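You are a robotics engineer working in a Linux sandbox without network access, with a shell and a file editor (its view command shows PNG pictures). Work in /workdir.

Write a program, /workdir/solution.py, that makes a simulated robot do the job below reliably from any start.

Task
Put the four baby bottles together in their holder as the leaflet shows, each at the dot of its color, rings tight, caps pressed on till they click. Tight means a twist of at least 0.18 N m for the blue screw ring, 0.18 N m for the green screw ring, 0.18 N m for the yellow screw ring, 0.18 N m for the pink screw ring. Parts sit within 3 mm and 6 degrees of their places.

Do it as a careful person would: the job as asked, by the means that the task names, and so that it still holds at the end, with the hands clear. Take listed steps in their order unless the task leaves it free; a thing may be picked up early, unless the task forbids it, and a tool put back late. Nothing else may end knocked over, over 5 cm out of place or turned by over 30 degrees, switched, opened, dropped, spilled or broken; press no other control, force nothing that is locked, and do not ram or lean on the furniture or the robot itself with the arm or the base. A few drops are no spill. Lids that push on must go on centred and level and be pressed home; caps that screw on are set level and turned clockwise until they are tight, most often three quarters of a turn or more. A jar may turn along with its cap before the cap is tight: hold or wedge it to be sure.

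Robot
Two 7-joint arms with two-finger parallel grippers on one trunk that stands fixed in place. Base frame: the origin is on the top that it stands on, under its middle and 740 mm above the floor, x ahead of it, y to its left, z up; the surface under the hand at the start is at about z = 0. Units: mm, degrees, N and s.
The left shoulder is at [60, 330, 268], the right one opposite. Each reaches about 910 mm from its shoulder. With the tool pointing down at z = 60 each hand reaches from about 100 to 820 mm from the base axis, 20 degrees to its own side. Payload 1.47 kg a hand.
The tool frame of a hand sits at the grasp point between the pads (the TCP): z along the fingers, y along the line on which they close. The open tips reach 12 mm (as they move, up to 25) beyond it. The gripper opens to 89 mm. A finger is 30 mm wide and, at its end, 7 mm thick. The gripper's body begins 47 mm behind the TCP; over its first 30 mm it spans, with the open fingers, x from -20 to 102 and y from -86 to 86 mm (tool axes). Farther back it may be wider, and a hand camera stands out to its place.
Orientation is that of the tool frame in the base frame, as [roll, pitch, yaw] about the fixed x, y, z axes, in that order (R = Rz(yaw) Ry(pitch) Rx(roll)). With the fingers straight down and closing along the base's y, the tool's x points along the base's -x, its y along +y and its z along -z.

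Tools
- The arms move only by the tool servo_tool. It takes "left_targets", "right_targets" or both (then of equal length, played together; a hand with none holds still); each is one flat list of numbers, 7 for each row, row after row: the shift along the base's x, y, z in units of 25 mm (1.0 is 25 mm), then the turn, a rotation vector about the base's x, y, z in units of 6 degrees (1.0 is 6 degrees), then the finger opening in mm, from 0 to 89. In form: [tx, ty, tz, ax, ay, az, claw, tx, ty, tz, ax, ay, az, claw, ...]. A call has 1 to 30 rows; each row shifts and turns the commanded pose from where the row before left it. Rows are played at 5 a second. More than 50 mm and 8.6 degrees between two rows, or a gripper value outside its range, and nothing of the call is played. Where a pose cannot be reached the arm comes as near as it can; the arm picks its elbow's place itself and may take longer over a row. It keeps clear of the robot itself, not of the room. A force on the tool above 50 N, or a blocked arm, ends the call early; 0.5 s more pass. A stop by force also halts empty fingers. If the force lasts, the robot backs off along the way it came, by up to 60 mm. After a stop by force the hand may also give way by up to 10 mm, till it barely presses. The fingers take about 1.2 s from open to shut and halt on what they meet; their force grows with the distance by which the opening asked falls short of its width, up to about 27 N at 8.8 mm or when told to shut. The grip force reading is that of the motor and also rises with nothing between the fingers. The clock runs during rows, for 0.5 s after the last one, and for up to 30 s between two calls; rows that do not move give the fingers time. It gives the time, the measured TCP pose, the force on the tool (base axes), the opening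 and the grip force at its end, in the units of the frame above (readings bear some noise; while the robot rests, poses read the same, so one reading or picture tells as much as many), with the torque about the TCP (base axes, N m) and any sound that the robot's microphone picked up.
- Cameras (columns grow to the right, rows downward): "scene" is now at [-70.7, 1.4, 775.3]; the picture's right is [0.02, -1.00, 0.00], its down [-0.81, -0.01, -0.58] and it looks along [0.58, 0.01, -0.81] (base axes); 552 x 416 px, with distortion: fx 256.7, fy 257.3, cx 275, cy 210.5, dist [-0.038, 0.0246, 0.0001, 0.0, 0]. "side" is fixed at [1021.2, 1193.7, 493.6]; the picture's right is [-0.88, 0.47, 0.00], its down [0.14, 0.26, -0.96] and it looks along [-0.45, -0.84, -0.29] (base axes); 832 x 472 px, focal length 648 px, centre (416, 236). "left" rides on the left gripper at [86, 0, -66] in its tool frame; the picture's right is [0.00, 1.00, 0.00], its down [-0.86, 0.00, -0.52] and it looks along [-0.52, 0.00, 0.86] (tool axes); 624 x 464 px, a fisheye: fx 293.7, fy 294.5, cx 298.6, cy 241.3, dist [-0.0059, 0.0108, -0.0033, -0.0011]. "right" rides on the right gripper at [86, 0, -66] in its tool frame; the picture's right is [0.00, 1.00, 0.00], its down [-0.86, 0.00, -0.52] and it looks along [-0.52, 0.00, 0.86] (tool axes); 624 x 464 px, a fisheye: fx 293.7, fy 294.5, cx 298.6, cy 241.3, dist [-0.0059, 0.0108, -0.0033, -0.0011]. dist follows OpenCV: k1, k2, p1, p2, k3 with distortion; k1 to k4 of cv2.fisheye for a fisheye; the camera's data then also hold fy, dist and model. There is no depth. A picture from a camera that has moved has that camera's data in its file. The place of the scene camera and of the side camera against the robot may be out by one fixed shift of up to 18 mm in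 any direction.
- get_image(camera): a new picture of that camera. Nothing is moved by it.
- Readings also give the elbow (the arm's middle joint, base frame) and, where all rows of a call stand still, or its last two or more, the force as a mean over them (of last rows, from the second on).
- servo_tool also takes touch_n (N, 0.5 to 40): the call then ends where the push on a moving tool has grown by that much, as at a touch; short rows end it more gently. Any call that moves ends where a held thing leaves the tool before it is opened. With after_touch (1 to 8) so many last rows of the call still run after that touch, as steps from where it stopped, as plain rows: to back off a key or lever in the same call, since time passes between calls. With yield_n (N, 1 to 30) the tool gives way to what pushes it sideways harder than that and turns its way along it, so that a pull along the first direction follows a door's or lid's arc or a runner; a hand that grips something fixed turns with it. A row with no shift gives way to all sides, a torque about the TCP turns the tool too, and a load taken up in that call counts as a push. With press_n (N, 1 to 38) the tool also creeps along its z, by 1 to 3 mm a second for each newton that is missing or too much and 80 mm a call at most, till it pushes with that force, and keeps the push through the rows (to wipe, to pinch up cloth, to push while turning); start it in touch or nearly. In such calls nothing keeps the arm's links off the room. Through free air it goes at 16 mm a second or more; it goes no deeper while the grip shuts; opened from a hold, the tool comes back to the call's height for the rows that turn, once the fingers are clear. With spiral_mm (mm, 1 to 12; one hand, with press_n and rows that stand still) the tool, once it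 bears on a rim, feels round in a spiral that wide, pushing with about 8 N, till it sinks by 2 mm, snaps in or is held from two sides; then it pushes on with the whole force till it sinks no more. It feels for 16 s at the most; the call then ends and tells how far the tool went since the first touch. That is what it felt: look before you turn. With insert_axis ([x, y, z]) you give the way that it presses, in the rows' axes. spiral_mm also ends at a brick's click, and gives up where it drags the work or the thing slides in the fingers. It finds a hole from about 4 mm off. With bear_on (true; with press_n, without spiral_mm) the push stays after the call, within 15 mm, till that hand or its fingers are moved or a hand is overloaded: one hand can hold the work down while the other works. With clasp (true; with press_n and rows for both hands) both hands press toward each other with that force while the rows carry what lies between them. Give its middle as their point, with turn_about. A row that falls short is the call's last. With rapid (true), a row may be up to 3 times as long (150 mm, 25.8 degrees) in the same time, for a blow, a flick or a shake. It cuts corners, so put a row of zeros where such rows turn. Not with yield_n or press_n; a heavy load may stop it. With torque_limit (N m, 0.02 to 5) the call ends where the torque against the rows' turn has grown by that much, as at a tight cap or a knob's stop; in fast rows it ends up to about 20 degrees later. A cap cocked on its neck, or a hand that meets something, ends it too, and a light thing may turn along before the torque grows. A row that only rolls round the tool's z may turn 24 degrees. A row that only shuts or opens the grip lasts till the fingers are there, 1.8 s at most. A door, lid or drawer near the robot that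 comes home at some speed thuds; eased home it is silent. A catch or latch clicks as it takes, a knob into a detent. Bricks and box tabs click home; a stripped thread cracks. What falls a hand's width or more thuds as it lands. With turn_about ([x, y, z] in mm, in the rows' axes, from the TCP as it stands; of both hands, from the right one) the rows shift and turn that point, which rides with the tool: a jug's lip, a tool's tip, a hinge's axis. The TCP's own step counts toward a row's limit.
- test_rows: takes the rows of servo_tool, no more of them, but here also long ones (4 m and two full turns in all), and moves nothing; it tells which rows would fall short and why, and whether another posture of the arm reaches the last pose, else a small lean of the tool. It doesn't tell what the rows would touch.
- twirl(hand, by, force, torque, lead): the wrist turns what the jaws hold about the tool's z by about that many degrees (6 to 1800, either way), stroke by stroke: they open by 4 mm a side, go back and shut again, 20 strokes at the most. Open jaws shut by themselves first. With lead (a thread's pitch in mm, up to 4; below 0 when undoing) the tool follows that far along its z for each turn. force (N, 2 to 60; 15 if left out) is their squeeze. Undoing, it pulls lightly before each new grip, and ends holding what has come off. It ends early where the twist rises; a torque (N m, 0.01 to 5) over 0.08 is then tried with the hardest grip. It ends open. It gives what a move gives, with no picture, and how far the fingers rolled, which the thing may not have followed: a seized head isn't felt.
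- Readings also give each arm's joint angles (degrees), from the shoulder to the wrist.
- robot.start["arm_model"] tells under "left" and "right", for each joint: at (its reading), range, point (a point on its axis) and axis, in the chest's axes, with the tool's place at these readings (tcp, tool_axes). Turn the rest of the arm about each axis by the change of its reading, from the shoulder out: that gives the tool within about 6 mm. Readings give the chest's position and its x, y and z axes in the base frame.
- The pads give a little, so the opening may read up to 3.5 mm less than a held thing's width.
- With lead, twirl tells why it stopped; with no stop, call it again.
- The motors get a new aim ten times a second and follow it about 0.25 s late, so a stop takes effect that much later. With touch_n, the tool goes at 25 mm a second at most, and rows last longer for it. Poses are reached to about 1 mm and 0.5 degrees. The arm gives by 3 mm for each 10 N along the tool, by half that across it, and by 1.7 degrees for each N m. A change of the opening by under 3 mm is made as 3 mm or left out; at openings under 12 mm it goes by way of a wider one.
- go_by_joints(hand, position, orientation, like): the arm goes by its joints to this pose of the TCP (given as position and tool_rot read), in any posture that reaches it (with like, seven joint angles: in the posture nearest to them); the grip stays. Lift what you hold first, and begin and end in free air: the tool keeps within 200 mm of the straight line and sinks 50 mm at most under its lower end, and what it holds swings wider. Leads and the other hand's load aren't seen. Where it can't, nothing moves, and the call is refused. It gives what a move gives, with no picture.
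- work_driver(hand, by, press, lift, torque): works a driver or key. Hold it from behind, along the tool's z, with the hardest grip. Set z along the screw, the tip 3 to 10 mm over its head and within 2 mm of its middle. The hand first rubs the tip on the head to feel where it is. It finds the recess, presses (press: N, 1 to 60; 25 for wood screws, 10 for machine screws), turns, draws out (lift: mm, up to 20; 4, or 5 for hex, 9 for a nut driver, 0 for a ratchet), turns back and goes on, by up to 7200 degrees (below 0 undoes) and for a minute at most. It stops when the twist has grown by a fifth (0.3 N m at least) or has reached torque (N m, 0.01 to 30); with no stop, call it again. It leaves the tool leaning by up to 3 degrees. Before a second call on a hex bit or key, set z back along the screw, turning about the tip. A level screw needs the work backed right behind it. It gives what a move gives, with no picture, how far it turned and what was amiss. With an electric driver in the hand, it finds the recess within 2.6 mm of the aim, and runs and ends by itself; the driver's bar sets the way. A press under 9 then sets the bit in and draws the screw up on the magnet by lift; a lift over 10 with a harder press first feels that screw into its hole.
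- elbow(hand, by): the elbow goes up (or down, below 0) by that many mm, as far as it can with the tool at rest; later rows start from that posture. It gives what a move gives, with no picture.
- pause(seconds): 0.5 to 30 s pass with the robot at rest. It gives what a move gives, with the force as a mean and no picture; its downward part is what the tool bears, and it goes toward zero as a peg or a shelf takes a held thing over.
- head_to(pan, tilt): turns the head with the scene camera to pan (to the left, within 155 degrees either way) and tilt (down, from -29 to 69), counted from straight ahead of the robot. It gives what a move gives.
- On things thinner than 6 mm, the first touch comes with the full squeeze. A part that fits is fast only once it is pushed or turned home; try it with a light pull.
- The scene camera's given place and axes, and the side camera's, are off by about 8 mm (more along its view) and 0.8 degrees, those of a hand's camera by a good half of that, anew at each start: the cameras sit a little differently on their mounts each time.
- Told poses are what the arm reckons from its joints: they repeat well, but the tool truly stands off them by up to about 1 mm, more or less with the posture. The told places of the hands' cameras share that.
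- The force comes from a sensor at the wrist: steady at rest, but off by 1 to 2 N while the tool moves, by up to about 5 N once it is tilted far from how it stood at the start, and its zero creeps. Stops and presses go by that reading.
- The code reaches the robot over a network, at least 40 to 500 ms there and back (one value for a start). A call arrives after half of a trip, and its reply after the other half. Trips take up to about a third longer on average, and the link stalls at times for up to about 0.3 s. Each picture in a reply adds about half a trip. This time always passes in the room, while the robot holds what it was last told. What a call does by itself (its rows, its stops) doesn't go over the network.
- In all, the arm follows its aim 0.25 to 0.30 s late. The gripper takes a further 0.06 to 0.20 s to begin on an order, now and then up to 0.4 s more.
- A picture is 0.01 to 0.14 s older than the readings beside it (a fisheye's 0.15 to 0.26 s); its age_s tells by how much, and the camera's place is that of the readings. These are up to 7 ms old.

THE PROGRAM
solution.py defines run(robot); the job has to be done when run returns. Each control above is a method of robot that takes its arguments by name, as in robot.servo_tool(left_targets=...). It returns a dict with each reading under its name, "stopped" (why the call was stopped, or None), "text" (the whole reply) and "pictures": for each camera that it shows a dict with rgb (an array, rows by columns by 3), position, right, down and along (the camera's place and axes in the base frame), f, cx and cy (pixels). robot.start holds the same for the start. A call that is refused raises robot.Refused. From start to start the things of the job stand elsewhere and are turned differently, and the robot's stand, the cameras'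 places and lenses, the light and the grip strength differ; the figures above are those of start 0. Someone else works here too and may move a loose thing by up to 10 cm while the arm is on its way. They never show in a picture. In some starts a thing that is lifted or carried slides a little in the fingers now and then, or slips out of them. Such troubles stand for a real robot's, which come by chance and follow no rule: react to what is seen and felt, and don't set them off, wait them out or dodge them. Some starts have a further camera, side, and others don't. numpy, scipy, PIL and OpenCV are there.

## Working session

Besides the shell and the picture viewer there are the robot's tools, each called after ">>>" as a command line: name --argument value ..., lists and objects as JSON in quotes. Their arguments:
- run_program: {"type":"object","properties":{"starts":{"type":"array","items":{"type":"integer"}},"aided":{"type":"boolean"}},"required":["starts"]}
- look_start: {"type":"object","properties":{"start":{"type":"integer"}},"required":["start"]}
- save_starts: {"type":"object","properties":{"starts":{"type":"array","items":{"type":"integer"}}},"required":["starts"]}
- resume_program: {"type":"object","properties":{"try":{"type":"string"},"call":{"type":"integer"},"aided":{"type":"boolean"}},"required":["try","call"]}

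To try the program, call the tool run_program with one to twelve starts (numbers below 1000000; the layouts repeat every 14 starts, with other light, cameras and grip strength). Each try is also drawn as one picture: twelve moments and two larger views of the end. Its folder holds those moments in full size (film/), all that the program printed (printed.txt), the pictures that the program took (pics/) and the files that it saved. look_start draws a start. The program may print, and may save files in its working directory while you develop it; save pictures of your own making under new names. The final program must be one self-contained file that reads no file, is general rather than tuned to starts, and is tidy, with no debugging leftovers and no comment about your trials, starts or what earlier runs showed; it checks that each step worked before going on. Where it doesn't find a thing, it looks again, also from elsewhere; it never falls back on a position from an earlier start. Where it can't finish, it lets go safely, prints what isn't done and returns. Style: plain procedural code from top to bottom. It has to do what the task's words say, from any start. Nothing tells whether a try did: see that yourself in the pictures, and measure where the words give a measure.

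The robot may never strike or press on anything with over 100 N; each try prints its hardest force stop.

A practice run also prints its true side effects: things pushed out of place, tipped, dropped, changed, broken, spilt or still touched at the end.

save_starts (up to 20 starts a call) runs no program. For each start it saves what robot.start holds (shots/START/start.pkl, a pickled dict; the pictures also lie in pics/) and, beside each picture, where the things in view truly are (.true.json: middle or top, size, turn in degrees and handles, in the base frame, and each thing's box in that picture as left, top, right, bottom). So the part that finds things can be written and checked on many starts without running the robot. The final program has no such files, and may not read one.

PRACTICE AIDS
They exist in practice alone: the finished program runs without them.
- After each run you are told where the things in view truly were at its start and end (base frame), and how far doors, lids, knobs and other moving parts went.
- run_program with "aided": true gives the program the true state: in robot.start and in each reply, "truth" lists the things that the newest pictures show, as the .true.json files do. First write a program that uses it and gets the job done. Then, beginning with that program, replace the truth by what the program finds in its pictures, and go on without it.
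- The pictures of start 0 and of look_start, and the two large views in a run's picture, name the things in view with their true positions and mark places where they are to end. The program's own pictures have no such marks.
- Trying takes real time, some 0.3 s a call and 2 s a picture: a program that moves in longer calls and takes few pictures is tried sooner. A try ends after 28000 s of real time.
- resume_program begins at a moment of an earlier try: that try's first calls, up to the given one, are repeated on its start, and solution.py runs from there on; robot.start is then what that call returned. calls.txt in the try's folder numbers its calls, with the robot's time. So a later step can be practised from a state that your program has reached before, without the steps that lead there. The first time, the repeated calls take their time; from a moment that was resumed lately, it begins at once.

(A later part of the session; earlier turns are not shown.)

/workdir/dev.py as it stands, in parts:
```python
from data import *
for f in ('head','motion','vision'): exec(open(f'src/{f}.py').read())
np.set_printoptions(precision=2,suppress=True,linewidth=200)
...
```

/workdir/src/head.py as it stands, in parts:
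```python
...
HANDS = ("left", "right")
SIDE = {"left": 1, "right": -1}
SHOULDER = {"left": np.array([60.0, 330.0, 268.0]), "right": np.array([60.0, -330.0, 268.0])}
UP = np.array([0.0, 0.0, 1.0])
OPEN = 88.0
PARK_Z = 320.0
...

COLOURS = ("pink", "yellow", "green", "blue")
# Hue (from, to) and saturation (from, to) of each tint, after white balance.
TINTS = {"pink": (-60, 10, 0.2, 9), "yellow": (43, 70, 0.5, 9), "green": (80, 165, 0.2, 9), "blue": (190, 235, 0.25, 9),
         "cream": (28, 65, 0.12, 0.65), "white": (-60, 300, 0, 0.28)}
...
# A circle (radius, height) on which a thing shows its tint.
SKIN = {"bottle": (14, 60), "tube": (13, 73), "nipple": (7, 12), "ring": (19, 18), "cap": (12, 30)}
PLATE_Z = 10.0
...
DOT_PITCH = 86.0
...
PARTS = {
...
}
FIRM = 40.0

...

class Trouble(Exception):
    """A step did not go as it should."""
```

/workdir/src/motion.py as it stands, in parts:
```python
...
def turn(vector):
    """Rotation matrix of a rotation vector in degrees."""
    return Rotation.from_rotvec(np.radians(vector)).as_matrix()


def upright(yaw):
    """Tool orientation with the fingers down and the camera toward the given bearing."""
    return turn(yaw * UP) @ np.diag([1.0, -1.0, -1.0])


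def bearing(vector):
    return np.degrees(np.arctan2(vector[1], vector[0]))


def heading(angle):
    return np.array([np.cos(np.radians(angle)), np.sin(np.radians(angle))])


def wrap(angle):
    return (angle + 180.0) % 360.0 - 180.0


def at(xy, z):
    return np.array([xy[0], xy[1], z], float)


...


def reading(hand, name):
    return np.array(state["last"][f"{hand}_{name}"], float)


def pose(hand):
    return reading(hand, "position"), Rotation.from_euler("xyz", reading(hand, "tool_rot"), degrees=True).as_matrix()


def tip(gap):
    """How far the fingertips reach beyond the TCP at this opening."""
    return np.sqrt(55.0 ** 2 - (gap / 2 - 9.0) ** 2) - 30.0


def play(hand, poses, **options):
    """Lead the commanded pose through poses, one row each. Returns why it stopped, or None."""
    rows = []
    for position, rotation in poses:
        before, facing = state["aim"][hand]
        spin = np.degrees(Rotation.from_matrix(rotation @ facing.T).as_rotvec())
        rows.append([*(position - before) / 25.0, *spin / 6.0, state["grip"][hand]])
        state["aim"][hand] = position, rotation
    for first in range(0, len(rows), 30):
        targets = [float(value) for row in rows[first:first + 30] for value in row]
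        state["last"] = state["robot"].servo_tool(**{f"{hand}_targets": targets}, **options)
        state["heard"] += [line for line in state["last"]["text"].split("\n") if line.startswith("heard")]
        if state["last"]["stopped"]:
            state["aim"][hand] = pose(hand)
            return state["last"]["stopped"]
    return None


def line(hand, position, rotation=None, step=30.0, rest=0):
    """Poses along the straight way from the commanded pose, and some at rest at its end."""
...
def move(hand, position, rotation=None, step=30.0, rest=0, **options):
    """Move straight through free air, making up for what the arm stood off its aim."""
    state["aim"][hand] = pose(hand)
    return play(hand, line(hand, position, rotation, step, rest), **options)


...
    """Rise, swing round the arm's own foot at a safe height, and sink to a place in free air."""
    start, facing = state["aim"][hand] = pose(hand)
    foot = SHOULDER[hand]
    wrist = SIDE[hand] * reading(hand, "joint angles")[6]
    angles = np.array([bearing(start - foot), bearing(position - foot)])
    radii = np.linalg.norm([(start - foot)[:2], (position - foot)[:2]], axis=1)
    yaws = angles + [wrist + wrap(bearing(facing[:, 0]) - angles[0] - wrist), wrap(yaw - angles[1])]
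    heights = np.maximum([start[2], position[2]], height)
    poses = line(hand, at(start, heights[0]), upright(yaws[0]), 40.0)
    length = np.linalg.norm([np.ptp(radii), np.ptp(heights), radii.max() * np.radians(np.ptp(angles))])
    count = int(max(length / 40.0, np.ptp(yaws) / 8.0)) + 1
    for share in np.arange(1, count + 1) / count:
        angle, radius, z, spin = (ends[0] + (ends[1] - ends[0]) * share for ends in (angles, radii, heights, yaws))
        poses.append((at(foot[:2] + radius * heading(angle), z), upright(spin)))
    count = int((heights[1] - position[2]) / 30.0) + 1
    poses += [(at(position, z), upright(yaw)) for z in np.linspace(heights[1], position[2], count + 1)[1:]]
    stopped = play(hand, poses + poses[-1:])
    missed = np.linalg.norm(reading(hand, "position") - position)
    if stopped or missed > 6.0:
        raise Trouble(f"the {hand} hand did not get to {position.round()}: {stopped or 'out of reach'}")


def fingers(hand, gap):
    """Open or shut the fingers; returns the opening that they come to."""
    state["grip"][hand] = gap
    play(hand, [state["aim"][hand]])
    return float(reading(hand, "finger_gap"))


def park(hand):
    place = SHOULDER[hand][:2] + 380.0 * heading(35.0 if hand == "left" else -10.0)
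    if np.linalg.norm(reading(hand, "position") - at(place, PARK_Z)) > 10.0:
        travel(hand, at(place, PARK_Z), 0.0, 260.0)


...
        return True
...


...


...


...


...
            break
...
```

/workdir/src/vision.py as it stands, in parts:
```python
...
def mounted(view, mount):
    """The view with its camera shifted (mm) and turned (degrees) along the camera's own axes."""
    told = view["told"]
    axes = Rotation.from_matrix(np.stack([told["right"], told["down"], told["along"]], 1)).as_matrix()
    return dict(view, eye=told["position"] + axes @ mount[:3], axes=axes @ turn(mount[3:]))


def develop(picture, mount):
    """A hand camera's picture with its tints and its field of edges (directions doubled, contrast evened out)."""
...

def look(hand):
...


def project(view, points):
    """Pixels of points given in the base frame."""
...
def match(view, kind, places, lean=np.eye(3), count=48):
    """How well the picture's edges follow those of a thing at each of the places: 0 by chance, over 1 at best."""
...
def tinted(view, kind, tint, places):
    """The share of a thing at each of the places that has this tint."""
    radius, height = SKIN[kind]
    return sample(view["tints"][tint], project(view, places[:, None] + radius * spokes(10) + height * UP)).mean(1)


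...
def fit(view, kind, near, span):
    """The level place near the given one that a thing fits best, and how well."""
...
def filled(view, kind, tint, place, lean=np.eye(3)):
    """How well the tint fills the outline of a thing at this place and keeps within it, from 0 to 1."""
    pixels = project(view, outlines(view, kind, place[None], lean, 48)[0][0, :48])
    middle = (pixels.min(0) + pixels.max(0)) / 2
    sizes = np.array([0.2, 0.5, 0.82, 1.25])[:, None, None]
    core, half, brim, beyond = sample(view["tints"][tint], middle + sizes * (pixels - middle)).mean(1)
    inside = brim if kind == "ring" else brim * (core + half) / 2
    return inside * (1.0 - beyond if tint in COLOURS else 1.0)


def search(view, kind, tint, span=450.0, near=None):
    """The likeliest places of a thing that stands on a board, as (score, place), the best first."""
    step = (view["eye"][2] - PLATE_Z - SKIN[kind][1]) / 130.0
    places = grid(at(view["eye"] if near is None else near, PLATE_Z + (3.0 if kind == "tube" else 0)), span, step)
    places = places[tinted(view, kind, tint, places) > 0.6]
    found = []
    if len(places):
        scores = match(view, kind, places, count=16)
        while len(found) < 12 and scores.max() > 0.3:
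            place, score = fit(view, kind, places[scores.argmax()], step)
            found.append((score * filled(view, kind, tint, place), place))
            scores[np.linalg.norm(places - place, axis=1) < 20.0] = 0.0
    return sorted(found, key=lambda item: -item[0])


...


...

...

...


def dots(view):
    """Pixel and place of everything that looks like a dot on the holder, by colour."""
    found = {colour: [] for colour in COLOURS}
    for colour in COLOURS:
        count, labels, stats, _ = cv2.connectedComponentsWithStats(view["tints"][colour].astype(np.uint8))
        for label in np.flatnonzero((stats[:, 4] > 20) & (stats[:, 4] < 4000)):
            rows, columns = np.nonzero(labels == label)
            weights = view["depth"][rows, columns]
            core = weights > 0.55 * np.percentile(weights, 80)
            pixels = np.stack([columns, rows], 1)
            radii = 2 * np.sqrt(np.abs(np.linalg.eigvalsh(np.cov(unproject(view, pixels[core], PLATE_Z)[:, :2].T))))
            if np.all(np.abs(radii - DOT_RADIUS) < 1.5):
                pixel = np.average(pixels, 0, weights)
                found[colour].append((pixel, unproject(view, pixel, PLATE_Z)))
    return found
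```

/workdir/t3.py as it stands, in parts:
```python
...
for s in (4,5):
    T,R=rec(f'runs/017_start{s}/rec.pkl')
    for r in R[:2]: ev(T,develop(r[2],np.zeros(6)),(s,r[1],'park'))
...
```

```bash
cd /workdir; python3 - <<'E'
s=open('src/head.py').read()
s=s.replace('''PARK_Z = 320.0
''','''PARK_Z = 320.0
SAFE_Z = 200.0
REACH = 700.0
''').replace('''DOT_TO_WELL = 42.0
''','''DOT_TO_WELL = 41.6
# The parts in the leaflet's order. height: foot to top; depth: foot to TCP in the grip; wide, shut: openings asked
# before and in the grip; gap: opening that results; hover, carry: TCP heights; meet, seat: height of the foot where
# the part first bears on the one below, and where it ends.
PARTS = {
    "bottle": dict(height=100, depth=70.0, wide=72, shut=0, gap=52.8, hover=175, carry=200, meet=10.0, seat=10.0),
    "tube": dict(height=78, depth=98.0, wide=34, shut=0, gap=20.1, hover=165, carry=238, meet=42.7, seat=40.0),
    "nipple": dict(height=36, depth=28.8, wide=44, shut=18, gap=19.5, hover=105, carry=200, meet=117.4, seat=113.0),
    "ring": dict(height=18.5, depth=24.0, wide=68, shut=0, gap=51.9, hover=100, carry=200, meet=107.5, seat=99.0),
    "cap": dict(height=46, depth=32.5, wide=70, shut=46, gap=50.4, hover=115, carry=205, meet=113.0, seat=112.0),
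}
FIRM = 40.0
''').replace('''state = {"aim": {}, "grip": {}, "load": {}, "tare": {}, "mount": {}}''','''state = {"aim": {}, "grip": {}, "mount": {}, "heard": [], "views": [], "spent": [], "vacant": []}''')
open('src/head.py','w').write(s)
s=open('src/motion.py').read()
s=s.replace('''state["aim"][hand], state["load"][hand] = pose(hand), 0.0''','''state["aim"][hand] = pose(hand)''')
s=s.replace('''def reading(hand, name):''','''def apart(one, other):
    """Level distance between places."""
    return np.linalg.norm(one[..., :2] - other[..., :2], axis=-1)


def reading(hand, name):''')
s=s.replace('def travel(hand, position, yaw, height=0.0):','def travel(hand, position, yaw, height=SAFE_Z):')
s=s.rstrip()+'''


def sink(hand, goal, guard, slowly=0.0):
    """Go down to the goal, the last stretch slowly; True if the hand met something on the way."""
    rotation = state["aim"][hand][1]
    if slowly and move(hand, goal + slowly * UP, rotation, step=5.0, touch_n=guard):
        return True
    return bool(move(hand, goal, rotation, step=1.5 if slowly else 5.0, rest=1, touch_n=guard))


def rise(hand, z):
    position, rotation = pose(hand)
    return move(hand, at(position, max(z, position[2])), upright(bearing(rotation[:, 0])), step=20.0)


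def give(hand):
    """How far the tool shifts (mm) and tilts (degrees) for each newton that pushes it up."""
    position, elbow = reading(hand, "position"), reading(hand, "elbow")
    wrist = position + at(76.0 * heading(bearing(elbow - position)), 247.0)
    shift, tilt = 0.28 * UP, np.zeros(3)
    for joint, softness in ((SHOULDER[hand], 1.04), (elbow, 0.77), (wrist, 3.64)):
        lever = (position - joint) / 1000.0
        bend = softness * np.cross(lever, UP)
        shift, tilt = shift + np.cross(bend, lever), tilt + np.degrees(bend / 1000.0)
    return shift, tilt


def loaded(hand, position, yaw, force):
    """The aim that keeps the tool upright at this place while it pushes down with this force."""
    shift, tilt = give(hand)
    return position - force * shift, turn(-force * tilt) @ upright(yaw)


def press(hand, position, yaw, force, zero):
    """Push straight down from a place in touch; returns the place from which that push holds."""
    for goal in (force,) * 5 if force < 25.0 else (22.0, force, force, force, force):
        if play(hand, line(hand, *loaded(hand, position, yaw, goal), step=3.0, rest=2)):
            raise Trouble("the push was stopped")
        missing = goal - (reading(hand, "ft_force")[2] - zero)
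        if goal == force and abs(missing) < 2.0:
            break
        position = position - np.clip(missing * give(hand)[0][2], -3.0, 3.0) * UP
    return position


def ease(hand, position, yaw):
    """Take the push off."""
    play(hand, line(hand, position, upright(yaw), step=5.0, rest=1))


'''
open('src/motion.py','w').write(s)
s=open('src/vision.py').read()
s=s.replace('''def look(hand):
    state["last"] = state["robot"].get_image(camera=hand)
    return develop(state["last"]["pictures"][hand], state["mount"][hand])
''','''def look(hand):
    picture = state["robot"].get_image(camera=hand)["pictures"][hand]
    return develop(picture, state["mount"].get(hand, np.zeros(6)))
''')
s=s.replace('def dots(view):','''def fit_height(view, kind, near, heights):
    """Like fit, among these heights of the foot; the thing stays on the line of sight."""
    middle = near + SKIN[kind][1] * UP - view["eye"]
    return max((fit(view, kind, near + middle * (z - near[2]) / middle[2], 3.0) for z in heights), key=lambda item: item[1])


def fit_held(view, hand, kind):
    """Where the held thing's foot is in the tool frame, how far it leans about the closing line, and how well it fits."""
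    position, rotation = pose(hand)
    below = PARTS[kind]["depth"] - 10.0

    def scores(pivots, tilt):
        lean = rotation @ turn([0.0, tilt, 0.0]) @ np.diag([1.0, -1.0, -1.0])
        return match(view, kind, position + pivots @ rotation.T - below * lean[:, 2], lean)

    pivots = np.array(list(itertools.product(np.arange(-12.0, 13.0), [0.0], np.arange(4.0, 28.0))))
    tilts = np.arange(-24.0, 25.0, 4.0)
    table = np.array([scores(pivots, tilt) for tilt in tilts])
    tilt, pivot = np.unravel_index(table.argmax(), table.shape)
    start = np.append(pivots[pivot], tilts[tilt])
    best = minimize(lambda guess: -scores(guess[None, :3], guess[3])[0], start, method="Nelder-Mead",
                    options={"initial_simplex": start + np.vstack([np.zeros(4), np.eye(4)]), "xatol": 0.05, "fatol": 1e-3})
    return best.x[:3] + below * turn([0.0, best.x[3], 0.0])[:, 2], best.x[3], -best.fun


def dots(view):''')
open('src/vision.py','w').write(s)
E
cat > src/job.py <<'E'
# ---------------------------------------------------------------- finding the holder and the parts

def dot_rows(view, order):
    """Sets of dots that lie in a row as the holder's do, each as {number in the row: (pixel, place)}."""
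    found = view.setdefault("dots", None) or dots(view)
    view["dots"] = found
    for first, last in itertools.combinations(range(4), 2):
        for (_, one), (_, other) in itertools.product(found[order[first]], found[order[last]]):
            if abs(apart(one, other) / (last - first) - DOT_PITCH) < 5.0:
                places = one + np.outer(np.arange(4) - first, other - one) / (last - first)
                yield {k: dot for k in range(4) for dot in found[order[k]] if apart(dot[1], places[k]) < 4.0}


def wells_from(view, row):
    """The four wells and the bearing from them to their dots, reckoned from the dot nearest to the camera."""
    angle = bearing(row[min(row)][1] - row[max(row)][1]) - 90.0
    nearest = min(row, key=lambda k: apart(row[k][1], view["eye"]))
    places = row[nearest][1] + np.outer(nearest - np.arange(4), at(DOT_PITCH * heading(angle + 90.0), 0.0))
    return places - at(DOT_TO_WELL * heading(angle), 0.0), wrap(angle)


def spot_holder(view):
    """Note where the holder is and, the first time, the order of its colours; returns the dots seen."""
    if "order" not in state:
        options = [(np.mean([fit(view, "well", place, 4.0)[1] for place in wells_from(view, row)[0]]), order)
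                   for order in itertools.permutations(COLOURS) for row in list(dot_rows(view, order))[:1] if len(row) == 4]
        if not options or max(options)[0] < 0.5:
            return None
        state["order"] = max(options)[1]
    row = max(dot_rows(view, state["order"]), key=len, default={})
    if len(row) < 3:
        return None
    state["wells"], state["facing"] = wells_from(view, row)
    return row


def well(colour):
    return state["wells"][state["order"].index(colour)]


def take_turn(hand):
    """Get the other arm out of this one's way."""
    park(HANDS[1 - HANDS.index(hand)])


def survey():
    """Yield views of the table from one place after another."""
    for radius, angle in ((380.0, -5.0), (330.0, 45.0), (520.0, 30.0), (330.0, -35.0)):
        for hand in HANDS[::-1]:
            take_turn(hand)
            state["grip"][hand] = OPEN
            travel(hand, at(SHOULDER[hand][:2] + radius * heading(-SIDE[hand] * angle), PARK_Z), 0.0)
            yield look(hand)


def find_holder():
    for view in survey():
        state["views"].append(view)
        if spot_holder(view):
            return
    raise Trouble("the holder was not found")


def within(hand, place, near, far):
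    """The place, brought to between these distances from the arm's foot."""
    foot = SHOULDER[hand]
    return at(foot[:2] + np.clip(apart(place, foot), near, far) * heading(bearing(place - foot)), place[2])


def calibrate(hand):
    """Find how the camera really sits on the hand, from the holder's dots seen from three sides."""
    take_turn(hand)
    for _ in range(3):
        facing, seen = state["facing"], []
        middle = state["wells"].mean(0)[:2] + 41.0 * heading(facing) + SIDE[hand] * 40.0 * heading(facing + 90.0)
        for z, yaw in ((240.0, 60.0), (240.0, -60.0), (150.0, 0.0)):
            travel(hand, within(hand, at(middle, z), 260.0, 620.0), facing + yaw)
            view = look(hand)
            seen += [(view, k, pixel) for k, (pixel, _) in (spot_holder(view) or {}).items()]

        def misses(guess):
            places = at(guess[6:8], PLATE_Z) - np.outer(np.arange(4), at(DOT_PITCH * heading(guess[8] + 90.0), 0.0))
            off = [project(mounted(view, guess[:6]), places[k]) - pixel for view, k, pixel in seen]
            return np.concatenate([*off, guess[:3] * 0.1, guess[3:6] * 0.8])

        if len(seen) >= 9:
            first = state["wells"][0][:2] + DOT_TO_WELL * heading(state["facing"])
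            best = least_squares(misses, np.r_[np.zeros(6), first, state["facing"]])
            if best.fun[:-6].std() < 0.7:
                state["mount"][hand] = best.x[:6]
                return
        else:
            find_holder()
    raise Trouble(f"the {hand} camera could not be calibrated")


def tint_of(kind, colour):
    return {"tube": "white", "nipple": "cream"}.get(kind, colour)


def loose(kind, place):
    """Whether a part could be waiting at this place."""
    return (apart(state["wells"], place).min() > 55.0 and min(apart(SHOULDER[hand], place) for hand in HANDS) < REACH)


def sightings(kind, colour):
    """Yield places where the part may be: first from the views at hand, then from new ones."""
    fresh = survey()
    while True:
        hits = [(min(score, 0.85) + score / 10 - apart(place, well(colour)) / 2000.0, place) for view in state["views"]
                for score, place in search(view, kind, tint_of(kind, colour)) if score > 0.55 and loose(kind, place)]
        for _, place in sorted(hits, key=lambda hit: -hit[0]):
            if all(other != kind or apart(place, spent) > 30.0 for other, spent in state["spent"]):
                yield place
        view = next(fresh, None)
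        if view is None:
            return
        state["views"].append(view)


def clear_yaw(hand, place, wish):
    """The yaw nearest to the wish at which the gripper's body keeps off the bottles in the holder."""
    def merit(yaw):
        x, y = ((state["wells"] - place) @ upright(yaw))[:, :2].T
        gaps = np.hypot(np.maximum(np.abs(x - 41.0) - 61.0, 0.0), np.maximum(np.abs(y) - 86.0, 0.0))
        return min(gaps.min(), 50.0) - abs(wrap(yaw - wish)) / 10.0

    return max(bearing(place - SHOULDER[hand]) + np.arange(-120.0, 121.0, 5.0), key=merit)


def hover(hand, kind, colour, place, wish):
    """Look closely for the part near the place; returns its foot and the hand's yaw, or None."""
    part, tint = PARTS[kind], tint_of(kind, colour)
    state["grip"][hand] = part["wide"]
    for _ in range(3):
        yaw = clear_yaw(hand, place, wish) if part["depth"] < 60 else wish
        travel(hand, at(place[:2] - 25.0 * heading(yaw), part["hover"]), yaw)
        view = look(hand)
        spot_holder(view)
        hits = [(min(score, 0.7) - apart(spot, place) / 1000.0, spot)
                for score, spot in search(view, kind, tint, 130.0, place) if score > 0.45 and loose(kind, spot)]
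        if not hits:
            return None
        spot = max(hits, key=lambda hit: hit[0])[1]
        spot, score = fit_height(view, kind, spot, [spot[2]] if kind == "tube" else [0.0, PLATE_Z])
        if apart(spot, place) < 15.0:
            return (spot, yaw) if score > 0.6 else None
        place = spot
    return None


# ---------------------------------------------------------------- handling the parts

def pick(hand, kind, place, yaw):
    part = PARTS[kind]
    goal = place + part["depth"] * UP
    move(hand, at(place, place[2] + part["height"] + 36.0), upright(yaw), step=15.0, rest=1)
    if kind == "tube":
        sink(hand, goal - 3.0 * UP, 3.0, 6.0)
        felt = reading(hand, "position")[2]
        move(hand, at(goal, felt + 0.8), upright(yaw))
        blocked = abs(felt - goal[2]) > 2.5
    else:
        blocked = sink(hand, goal, 6.0)
    if blocked:
        raise Trouble(f"the fingers did not get round the {kind}")
    if abs(fingers(hand, part["shut"]) - part["gap"]) > 3.0:
        raise Trouble(f"the fingers did not close on the {kind}")
    state["held"] = hand, kind, place
    state["spent"].append((kind, place))
    if rise(hand, part["carry"]) or abs(reading(hand, "finger_gap") - part["gap"]) > 3.0:
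        raise Trouble(f"the {kind} slipped out")


def let_go(hand, kind):
    part = PARTS[kind]
    fingers(hand, min(part["wide"], part["gap"] + 14.0))
    state["held"] = None


def fetch(kind, colour, wish):
    """Find the part and take it up with a hand that reaches its well."""
    for place in itertools.islice(sightings(kind, colour), 6):
        hand = min(HANDS, key=lambda h: (max(apart(SHOULDER[h], place), apart(SHOULDER[h], well(colour))) > REACH,
                                         apart(SHOULDER[h], place)))
        take_turn(hand)
        seen = hover(hand, kind, colour, place, wish)
        if seen:
            pick(hand, kind, *seen)
            return hand
        state["spent"].append((kind, place))
    raise Trouble(f"the {kind} was not found")


def overlook(hand, colour, z):
    """A view from above this well, wherever the holder now is."""
    for _ in range(3):
        place, facing = well(colour), state["facing"]
        travel(hand, at(place[:2] - 30.0 * heading(facing), z), facing, z)
        view = look(hand)
        if spot_holder(view) and apart(well(colour), place) < 12.0:
            return view
    raise Trouble("the holder is not in sight")


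def seated(view, kind, colour):
    """Where the part shows on its bottle, or None."""
    place, score = fit(view, kind, at(well(colour), PARTS[kind]["seat"]), 3.0)
    return place if score > 0.4 else None


def set_on(hand, kind, colour):
    """Set the held part on its place; returns where the tool then stands, its yaw and the force reading in free air."""
    part = PARTS[kind]
    view = overlook(hand, colour, part["carry"])
    zero = reading(hand, "ft_force")[2]
    foot, tilt, score = fit_held(view, hand, kind)
    under = {"bottle": "well", "cap": "ring"}.get(kind, "bottle")
    target, fitted = fit(view, under, at(well(colour), PARTS["ring"]["seat"] if kind == "cap" else PLATE_Z), 3.0)
    if score < 0.4 or fitted < 0.3:
        raise Trouble(f"the {kind} or its place does not show")
    yaw = state["facing"]
    goal = at(target, part["meet"]) - upright(yaw) @ foot
    lead = {"bottle": 30.0, "tube": 76.0, "nipple": 10.0, "ring": 44.0, "cap": 40.0}[kind]
    move(hand, at(goal, reading(hand, "position")[2]), upright(yaw), step=15.0, rest=1)
    move(hand, goal + lead * UP, upright(yaw), step=15.0, rest=1)
    if kind == "nipple":
        sink(hand, goal, 4.0, 4.0)
    else:
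        sink(hand, goal - 4.0 * UP, 4.0, 9.0)
    position = reading(hand, "position")
    if abs(position[2] - goal[2]) > 3.0:
        raise Trouble(f"the {kind} met something {position[2] - goal[2]:.0f} mm over its place")
    return at(goal, position[2]), yaw, zero, target


def push_tube(hand, position, yaw, zero):
    press(hand, position, yaw, FIRM, zero)
    sunk = position[2] - reading(hand, "position")[2]
    ease(hand, position - sunk * UP, yaw)
    return sunk


def stroke(hand, position, axis, yaw, end, force, zero, **options):
    """Push the gripped ring down and turn it about its axis from one yaw to the other."""
    position = press(hand, position, yaw, force, zero)
    angles = np.linspace(0.0, end - yaw, int(abs(end - yaw) / 8.0) + 2)[1:]
    arm = position - at(axis, position[2])
    path = [(at(axis, position[2] + angle / 180.0) + turn(angle * UP) @ arm, yaw + angle) for angle in angles]
    stopped = play(hand, [loaded(hand, *step, force) for step in path], **options)
    now, rotation = pose(hand)
    if not stopped:
        ease(hand, at(path[-1][0], now[2] + 0.5), end)
    return stopped, now[2], yaw + wrap(bearing(rotation[:, 0]) - yaw)


def screw_ring(hand, position, yaw, zero, axis):
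    middle = bearing(axis - SHOULDER[hand])
    stroke(hand, position, axis, yaw, min(middle - 80.0, yaw - 60.0), 8.0, zero)
    for count in range(9):
        fingers(hand, 58.0)
        if count == 0:
            rise(hand, PARTS["ring"]["meet"] + 10.0 + tip(47.0) + 3.0)
        z = reading(hand, "position")[2] + 1.5
        travel(hand, at(axis, z), middle + 80.0, 0.0)
        move(hand, at(axis, z), upright(middle + 80.0))
        fingers(hand, 0.0)
        stopped, z, _ = stroke(hand, at(axis, z - 1.5), axis, middle + 80.0, middle - 80.0, 20.0 if count < 2 else FIRM, zero, torque_limit=0.25)
        if stopped:
            break
    fingers(hand, 58.0)


def press_cap(hand, axis, yaw, zero):
    top = PARTS["cap"]["meet"] + PARTS["cap"]["height"] + tip(0.0)
    rise(hand, top + 10.0)
    state["grip"][hand] = 0.0
    move(hand, at(axis, top + 8.0), upright(yaw))
    fingers(hand, 0.0)
    state["heard"] = []
    sink(hand, at(axis, top - 4.0), 4.0, 7.0)
    position = at(axis, reading(hand, "position")[2])
    press(hand, position, yaw, FIRM, zero)
    ease(hand, position, yaw)


def mount(kind, colour, wish):
    hand = fetch(kind, colour, wish)
    position, yaw, zero, axis = set_on(hand, kind, colour)
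    if kind == "tube":
        push_tube(hand, position, yaw, zero)
    if kind == "ring":
        screw_ring(hand, position, yaw, zero, axis)
    let_go(hand, kind)
    if kind == "cap":
        press_cap(hand, axis, yaw, zero)
    rise(hand, SAFE_Z)
    state["grip"][hand] = OPEN
    if seated(overlook(hand, colour, SAFE_Z), kind, colour) is None:
        raise Trouble(f"the {kind} does not show in its place")


def run(robot):
    state.update(robot=robot, last=robot.start, held=None)
    for hand in HANDS:
        state["grip"][hand], state["aim"][hand] = OPEN, pose(hand)
    find_holder()
    for hand in HANDS[::-1]:
        calibrate(hand)
    for kind in PARTS:
        for colour in state["order"][::-1]:
            mount(kind, colour, 0.0)
    for hand in HANDS:
        park(hand)
E
cat > src/debug.py <<'E'


# ---- development wrapper
import pickle, traceback, time as _time
LOG = open('log.txt', 'w'); REC = []; CTX = []
np.set_printoptions(precision=1, suppress=True, linewidth=250)
def _f(x):
    if isinstance(x, dict): return '{..}'
    if isinstance(x, (tuple, list)): return '(' + ' '.join(_f(y) for y in x) + ')'
    if isinstance(x, np.ndarray): return '[' + ','.join(f'{y:.1f}' for y in x.ravel()) + ']' if x.size < 9 else 'M'
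    if isinstance(x, (float, np.floating)): return f'{x:.2f}'
    return str(x)[:150]
def log(*a): print(f"{state['last']['time_s']:.0f}", ' ' * len(CTX), *[x if isinstance(x, str) else _f(x) for x in a], file=LOG, flush=True)
def _wrap(name, enter=True, only=None):
    f = globals()[name]
    def g(*a, **k):
        show = only is None or CTX and CTX[-1] in only
        if enter and show: log('>' + name, a)
        CTX.append(name)
        try: r = f(*a, **k)
        except Trouble as e:
            if show: log('!' + name, str(e))
            raise
        finally: CTX.pop()
        if show and r is not None: log('<' + name, *([] if enter else [a]), r)
        return r
    globals()[name] = g
_play, _look, _run = play, look, run
def play(hand, poses, **o):
    r = _play(hand, poses, **o); l = state['last']
    odd = [x for x in l['text'].split('\n') if not x.startswith(('left', 'right', 'chest', 'head', 'time_s', 'stopped', 'hardest', 'stops')) and x.strip()]
    if r or odd or CTX and CTX[-1] in ('press', 'stroke', 'sink', 'fingers', 'ease'):
        log('.' + (CTX[-1] if CTX else ''), reading(hand, 'position'), reading(hand, 'tool_rot'), 'F', reading(hand, 'ft_force'), 'Mz', l[hand + '_moment'][2], 'g', l[hand + '_finger_gap'], l[hand + '_grasp_force'], (r or '').split('; the commanded')[0][-90:], ' '.join(odd)[:200])
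    return r
def look(hand):
    v = _look(hand); REC.append((list(CTX), state.get('job'), hand, v['told'], pose(hand), state['mount'].get(hand), state.get('wells'), state.get('facing'))); log('look', len(REC) - 1, hand, pose(hand)[0])
    return v
_mount = mount
def mount(kind, colour, *a):
    state['job'] = kind, colour
    return _mount(kind, colour, *a)
for n in ('mount', 'calibrate', 'hover', 'pick', 'set_on', 'stroke', 'press_cap', 'push_tube', 'put_down'):
    if n in globals(): _wrap(n)
for n in ('fit_held', 'seated', 'fit_height'): _wrap(n, False)
for n in ('press', 'sink', 'fingers', 'ease', 'overlook', 'travel', 'search'): _wrap(n, False, ())
_wrap('fit', False, ('set_on', 'seated'))
def run(robot):
    try: _run(robot)
    except Exception: log(traceback.format_exc()); print(traceback.format_exc()[-400:])
    log('mounts', *state['mount'].values())
    pickle.dump(REC, open('rec.pkl', 'wb'))
E
cat > build.sh <<'E'
#!/bin/bash
cd /workdir; cat src/head.py src/motion.py src/vision.py src/job.py "$@" > solution.py; python3 -m py_compile solution.py; rm -rf __pycache__
E
chmod +x build.sh; ./build.sh src/debug.py
```

```text
(no output)
```

>>> run_program --starts '[3]'

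```text
start 3: the program ran to its end; ended at 126 s after 50 calls; force stops 0; side effects: none; picture: runs/018_start3/film.png
truly, at the start (base frame, mm): bottle holder middle [456.0, -1.0, 16.0], turned 89.0 degrees; blue baby bottle middle [463.0, -282.0, 60.0], turned 89.0 degrees; vent tube middle [554.0, -391.0, 52.0], turned 89.0 degrees; rubber nipple middle [546.0, 226.0, 28.0], turned 90.0 degrees; green baby bottle middle [378.0, -329.0, 60.0], turned 89.0 degrees; vent tube middle [554.0, -335.0, 52.0], turned 89.0 degrees; rubber nipple middle [546.0, 310.0, 28.0], turned 90.0 degrees; yellow baby bottle middle [379.0, -237.0, 60.0], turned 89.0 degrees; vent tube middle [555.0, -279.0, 52.0], turned 89.0 degrees; rubber nipple middle [546.0, 394.0, 28.0], turned 90.0 degrees; pink baby bottle middle [462.0, -374.0, 60.0], turned 89.0 degrees; vent tube middle [555.0, -223.0, 52.0], turned 89.0 degrees; rubber nipple middle [546.0, 478.0, 28.0], turned 90.0 degrees; blue screw ring middle [462.0, 394.0, 19.0], turned 90.0 degrees; blue bottle cap middle [376.0, 310.0, 33.0], turned 90.0 degrees; green screw ring middle [462.0, 226.0, 19.0], turned 90.0 degrees
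truly, at the end (base frame, mm): bottle holder middle [456.0, -1.0, 16.0], turned 89.0 degrees; blue baby bottle middle [463.0, -282.0, 60.0], turned 89.0 degrees; vent tube middle [554.0, -391.0, 52.0], turned 89.0 degrees; rubber nipple middle [546.0, 226.0, 28.0], turned 90.0 degrees; green baby bottle middle [378.0, -329.0, 60.0], turned 89.0 degrees; vent tube middle [554.0, -335.0, 52.0], turned 89.0 degrees; rubber nipple middle [546.0, 310.0, 28.0], turned 90.0 degrees; yellow baby bottle middle [379.0, -237.0, 60.0], turned 89.0 degrees; vent tube middle [555.0, -279.0, 52.0], turned 89.0 degrees; rubber nipple middle [546.0, 394.0, 28.0], turned 90.0 degrees; pink baby bottle middle [462.0, -374.0, 60.0], turned 89.0 degrees; vent tube middle [555.0, -223.0, 52.0], turned 89.0 degrees; rubber nipple middle [546.0, 478.0, 28.0], turned 90.0 degrees; blue screw ring middle [462.0, 394.0, 19.0], turned 90.0 degrees; blue bottle cap middle [376.0, 310.0, 33.0], turned 90.0 degrees; green screw ring middle [462.0, 226.0, 19.0], turned 90.0 degrees
~~~~^^^^^^^^^^^^^^^^^^^^^^^^^^^^^^^^^^^^^^^^^^^^^^^^^^^^^^^^^^^^^^^^^^^^^^^^^^^^^^^^^^^
  File "solution.py", line 723, in g
    try: r = f(*a, **k)
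             ~^^^^^^^^^
  File "solution.py", line 156, in travel
    raise Trouble(f"the {hand} hand did not get to {position.round()}: {stopped or 'out of reach'}")
<run_path>.Trouble: the right hand did not get to [ 330. -519.  320.]: out of reach
```

```bash
cd /workdir; cut -c1-230 runs/018_start3/log.txt | grep -v "^  " | head -60
```

```text
12  look 0 right [438.6,-363.1,319.2]
16  look 1 left [438.3,363.0,319.9]
22  look 2 right [293.0,-97.0,319.7]
30  look 3 left [293.3,97.4,320.2]
37  look 4 right [510.6,-70.7,320.1]
37  >calibrate (right)
41   look 5 right [483.2,-42.3,240.5]
46   look 6 right [482.9,-42.2,239.6]
49   look 7 right [482.6,-42.6,150.0]
49  >calibrate (left)
58   look 8 left [485.3,37.7,240.2]
63   look 9 left [485.5,38.0,240.2]
66   look 10 left [486.1,37.8,149.9]
66  >mount (bottle blue 0.00)
72   >hover (right bottle blue [457.2,-279.7,10.0] 0.00)
75    look 11 right [432.0,-279.8,175.3]
77   look 12 right [438.6,-363.5,319.8]
82   look 13 left [438.8,363.0,320.3]
90   look 14 right [293.0,-97.3,320.6]
99   look 15 left [293.6,96.8,319.8]
108   look 16 right [510.4,-70.2,320.1]
117   look 17 left [510.2,69.9,319.7]
126   !mount the right hand did not get to [ 330. -519.  320.]: out of reach
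126  Traceback (most recent call last):
<run_path>.Trouble: the right hand did not get to [ 330. -519.  320.]: out of reach

126  mounts [-0.1,-2.6,-2.0,0.2,-0.1,-0.1] [2.5,-2.0,-0.7,-0.3,-0.1,-0.1]
```

```bash
cd /workdir; cat > vr.py <<'E'
import sys,pickle,cv2,numpy as np
# vr.py out scale cols run idx...
out,sc,cols=sys.argv[1],float(sys.argv[2]),int(sys.argv[3])
rec=pickle.load(open(sys.argv[4]+'/rec.pkl','rb'))
ims=[]
for i in map(int,sys.argv[5:]):
    im=np.ascontiguousarray(rec[i][3]['rgb'][...,::-1]); cv2.putText(im,f'{i} {rec[i][1]} {rec[i][2]}',(5,20),0,0.6,(0,0,255),2)
    ims.append(cv2.resize(im,None,fx=sc,fy=sc,interpolation=cv2.INTER_CUBIC if sc>1 else cv2.INTER_AREA))
while len(ims)%cols: ims.append(np.zeros_like(ims[0]))
cv2.imwrite('v/'+out+'.png',np.vstack([np.hstack(ims[i:i+cols]) for i in range(0,len(ims),cols)]))
E
python3 vr.py a 1 3 runs/018_start3 0 2 11
cat >> dev.py <<'E'
def run_rec(r): return pickle.load(open(f'runs/{r}/rec.pkl','rb'))
def view_of(x): return develop(x[3],np.zeros(6) if x[5] is None else x[5])
E
sed -i "s/for f in ('head','motion','vision')/for f in ('head','motion','vision','job')/" dev.py
cat > t4.py <<'E'
from dev import *
R=run_rec('018_start3')
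for i in (0,2,4):
    v=view_of(R[i]); print(i,dots(v))
v=view_of(R[11]); print(search(v,'bottle','blue',130,np.array([457,-280,10.])))
p,s=fit(v,'bottle',np.array([463,-282,10.]),3); print(p,s,filled(v,'bottle','blue',p),tinted(v,'bottle','blue',p[None]))
E
python3 t4.py
```

```text
0 {'pink': [], 'yellow': [], 'green': [(array([ 87.33, 135.27]), array([484.08, -43.44,  10.  ]))], 'blue': [(array([131.45, 128.04]), array([ 482.17, -128.52,   10.  ]))]}
2 {'pink': [(array([130.01,  21.38]), array([488.69, 124.47,  10.  ]))], 'yellow': [(array([183.42, 193.34]), array([232.13,  69.47,  10.  ]))], 'green': [(array([341.02, 254.7 ]), array([ 126.88, -162.46,   10.  ]))], 'blue': [(array([230.11, 240.4 ]), array([152.89,   7.59,  10.  ])), (array([323.16, 252.53]), array([ 131.03, -134.4 ,   10.  ]))]}
4 {'pink': [(array([160.91, 170.09]), array([487.56, 125.2 ,  10.  ]))], 'yellow': [(array([216.81, 168.01]), array([485.35,  40.04,  10.  ])), (array([227.41, 323.34]), array([186.9 ,  64.49,  10.  ]))], 'green': [(array([279.42, 167.68]), array([483.32, -45.54,  10.  ]))], 'blue': [(array([343.78, 169.89]), array([ 480.98, -131.46,   10.  ])), (array([315.86, 339.67]), array([ 143.22, -105.44,   10.  ]))]}
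[(np.float64(0.396839252033461), array([ 461.87, -280.  ,   10.  ]))]
[ 461.8 -280.    10. ] 0.859847305382348 0.46465725 [0.65]
```

View /workdir/v/a.png

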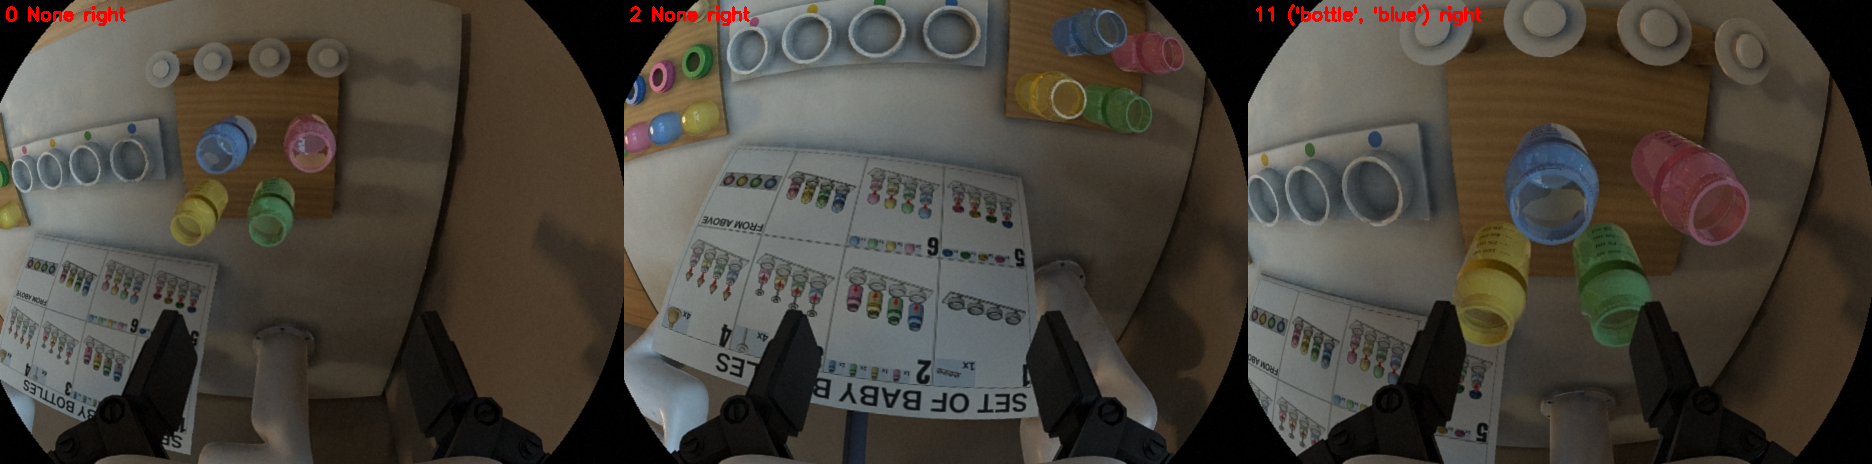

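```bash
cd /workdir; python3 - <<'E'
import re
def sub(f,*pairs):
    s=open(f).read()
    for a,b in pairs:
        assert s.count(a)==1,(f,a,s.count(a))
        s=s.replace(a,b)
    open(f,'w').write(s)
open('ed.py','w').write('''def sub(f,*pairs):
    s=open(f).read()
    for a,b in pairs:
        assert s.count(a)==1,(f,a,s.count(a))
        s=s.replace(a,b)
    open(f,'w').write(s)
''')
sub('src/head.py',('"bottle": (14, 60)','"bottle": (22, 80)'),('(190, 235, 0.25, 9)','(190, 240, 0.22, 9)'))
sub('src/vision.py',('''    inside = brim if kind == "ring" else brim * (core + half) / 2
    return inside * (1.0 - beyond if tint in COLOURS else 1.0)''','''    inside = brim if kind in ("ring", "bottle") else brim * (core + half) / 2
    return np.sqrt(inside) * (1.0 - beyond if tint in COLOURS else 1.0)'''),('tint, places) > 0.6]','tint, places) > 0.45]'))
sub('src/job.py',('''    for radius, angle in ((380.0, -5.0), (330.0, 45.0), (520.0, 30.0), (330.0, -35.0)):
        for hand in HANDS[::-1]:
            take_turn(hand)
            state["grip"][hand] = OPEN
            travel(hand, at(SHOULDER[hand][:2] + radius * heading(-SIDE[hand] * angle), PARK_Z), 0.0)
            yield look(hand)
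''','''    for hand, radius, angle in (("left", 400, -8), ("right", 380, -10), ("right", 500, 28), ("left", 500, -30),
                                ("right", 340, 45), ("left", 340, -45), ("right", 360, -35), ("left", 460, 10)):
        take_turn(hand)
        state["grip"][hand] = OPEN
        try:
            travel(hand, at(SHOULDER[hand][:2] + radius * heading(angle), PARK_Z), 0.0)
        except Trouble:
            pass
        yield look(hand)
'''),('''        hits = [(min(score, 0.7) - apart(spot, place) / 1000.0, spot)
''','''        hits = [(score if tint in COLOURS else min(score, 0.7) - apart(spot, place) / 1000.0, spot)
'''),('''score > 0.55 and loose''','''score > 0.5 and loose'''))
sub('src/debug.py',("""if not x.startswith(('left', 'right', 'chest', 'head', 'time_s', 'stopped', 'hardest', 'stops')) and x.strip()]""","""if 'short' in x or not x.startswith(('left', 'right', 'chest', 'head', 'time_s', 'stopped', 'hardest', 'stops')) and x.strip()]"""),("' '.join(odd)[:200])","' '.join(odd)[-250:] + (str(l[hand + '_joint angles']) if 'short' in l['text'] else ''))"))
E
python3 t4.py | tail -2;  python3 t3.py | tail -5; ./build.sh src/debug.py; grep -n "^1[0-9][0-9]  *\." runs/018_start3/log.txt | cut -c1-400
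```

```text
[(np.float64(0.8139820707383636), array([ 461.85, -280.  ,   10.  ]))]
[ 461.8 -280.    10. ] 0.859847305382348 0.94358915 [0.73]
bottle 60 true [0.31 0.82 1.08 1.46] false [0.23 0.54 0.66 0.71] err [ 4.17 12.8 ] miss 0 time 0.18
tube 62 true [0.25 0.82 1.14 1.81] false [0.53 0.71 0.86 0.95] err [ 5.56 10.77] miss 0 time 0.53
nipple 88 true [0.29 0.64 0.88 1.18] false [0.41 0.57 0.66 0.8 ] err [ 4.8  13.11] miss 0 time 0.32
ring 84 true [0.94 1.27 1.38 1.58] false [0.2  0.53 0.78 1.43] err [ 4.58 13.49] miss 0 time 0.11
cap 97 true [0.1  0.29 1.23 1.68] false [0.2  0.59 0.75 0.92] err [ 5.55 14.74] miss 0 time 0.11
```

>>> run_program --starts '[3]'

```text
start 3: the program ran to its end; ended at 61 s after 26 calls; force stops 0; side effects: baby bottle blue is still touched; picture: runs/019_start3/film.png
truly, at the start (base frame, mm): bottle holder middle [456.0, -1.0, 16.0], turned 89.0 degrees; blue baby bottle middle [463.0, -282.0, 60.0], turned 89.0 degrees; vent tube middle [554.0, -391.0, 52.0], turned 89.0 degrees; rubber nipple middle [546.0, 226.0, 28.0], turned 90.0 degrees; green baby bottle middle [378.0, -329.0, 60.0], turned 89.0 degrees; vent tube middle [554.0, -335.0, 52.0], turned 89.0 degrees; rubber nipple middle [546.0, 310.0, 28.0], turned 90.0 degrees; yellow baby bottle middle [379.0, -237.0, 60.0], turned 89.0 degrees; vent tube middle [555.0, -279.0, 52.0], turned 89.0 degrees; rubber nipple middle [546.0, 394.0, 28.0], turned 90.0 degrees; pink baby bottle middle [462.0, -374.0, 60.0], turned 89.0 degrees; vent tube middle [555.0, -223.0, 52.0], turned 89.0 degrees; rubber nipple middle [546.0, 478.0, 28.0], turned 90.0 degrees; blue screw ring middle [462.0, 394.0, 19.0], turned 90.0 degrees; blue bottle cap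 middle [376.0, 310.0, 33.0], turned 90.0 degrees; green screw ring middle [462.0, 226.0, 19.0], turned 90.0 degrees
truly, at the end (base frame, mm): bottle holder middle [456.0, -1.0, 16.0], turned 89.0 degrees; blue baby bottle middle [466.0, -312.0, 60.0], turned 88.0 degrees; vent tube middle [554.0, -391.0, 52.0], turned 89.0 degrees; rubber nipple middle [546.0, 226.0, 28.0], turned 90.0 degrees; green baby bottle middle [378.0, -329.0, 60.0], turned 89.0 degrees; vent tube middle [554.0, -335.0, 52.0], turned 89.0 degrees; rubber nipple middle [546.0, 310.0, 28.0], turned 90.0 degrees; yellow baby bottle middle [379.0, -237.0, 60.0], turned 89.0 degrees; vent tube middle [555.0, -279.0, 52.0], turned 89.0 degrees; rubber nipple middle [546.0, 394.0, 28.0], turned 90.0 degrees; pink baby bottle middle [462.0, -374.0, 60.0], turned 89.0 degrees; vent tube middle [555.0, -223.0, 52.0], turned 89.0 degrees; rubber nipple middle [546.0, 478.0, 28.0], turned 90.0 degrees; blue screw ring middle [462.0, 394.0, 19.0], turned 90.0 degrees; blue bottle cap middle [376.0, 310.0, 33.0], turned 90.0 degrees; green screw ring middle [462.0, 226.0, 19.0], turned 90.0 degrees
ne 680, in mount
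    hand = fetch(kind, colour, wish)
  File "solution.py", line 581, in fetch
    pick(hand, kind, *seen)
    ~~~~^^^^^^^^^^^^^^^^^^^
  File "solution.py", line 726, in g
    try: r = f(*a, **k)
             ~^^^^^^^^^
  File "solution.py", line 558, in pick
    raise Trouble(f"the fingers did not get round the {kind}")
<run_path>.Trouble: the fingers did not get round the bottle
```

```bash
cd /workdir; cut -c1-230 runs/019_start3/log.txt | grep -v "^  " | head -40; cat runs/019_start3/calls.txt | tail -8 | cut -c1-200;  python3 vr.py a 1 3 runs/019_start3 2 3 7
```

```text
12  look 0 left [456.7,274.7,320.7]
17  look 1 right [433.5,-396.0,320.9]
20  look 2 right [501.5,-94.9,319.4]
20  >calibrate (right)
23   look 3 right [482.7,-42.5,240.3]
28   look 4 right [482.5,-42.1,239.9]
31   look 5 right [482.9,-42.1,150.3]
31  >calibrate (left)
40   look 6 left [486.0,38.6,240.2]
45   look 7 left [486.8,38.1,239.9]
49   look 8 left [485.1,38.4,150.7]
49  >mount (bottle blue 0.00)
55   >hover (right bottle blue [457.7,-279.7,10.0] 0.00)
57    look 9 right [432.4,-279.3,174.7]
57    <fit_height ({..} bottle [460.0,-282.4,10.0] (0.00 10.00)) ([460.0,-282.4,10.0] 0.86)
57   <hover ([460.0,-282.4,10.0] 0.00)
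57   >pick (right bottle [460.0,-282.4,10.0] 0.00)
61     .sink [460.6,-282.6,127.8] [-180.0,0.1,-0.1] F [-1.1,0.1,2.5] Mz -0.04 g 72.00 1.00 stopped in row 6 (right hand): the force on the tool changed by as much as was asked 
61    !pick the fingers did not get round the bottle
61   !mount the fingers did not get round the bottle
61  Traceback (most recent call last):
<run_path>.Trouble: the fingers did not get round the bottle

61  mounts [0.3,-2.5,-2.1,0.2,-0.2,-0.1] [2.2,-2.1,-0.9,-0.3,-0.0,-0.1]
19 45.5 s get_image
20 48.8 s servo_tool
21 49.0 s get_image
22 54.8 s servo_tool
23 57.1 s servo_tool
24 57.2 s get_image
25 59.0 s servo_tool
26 60.9 s servo_tool
```

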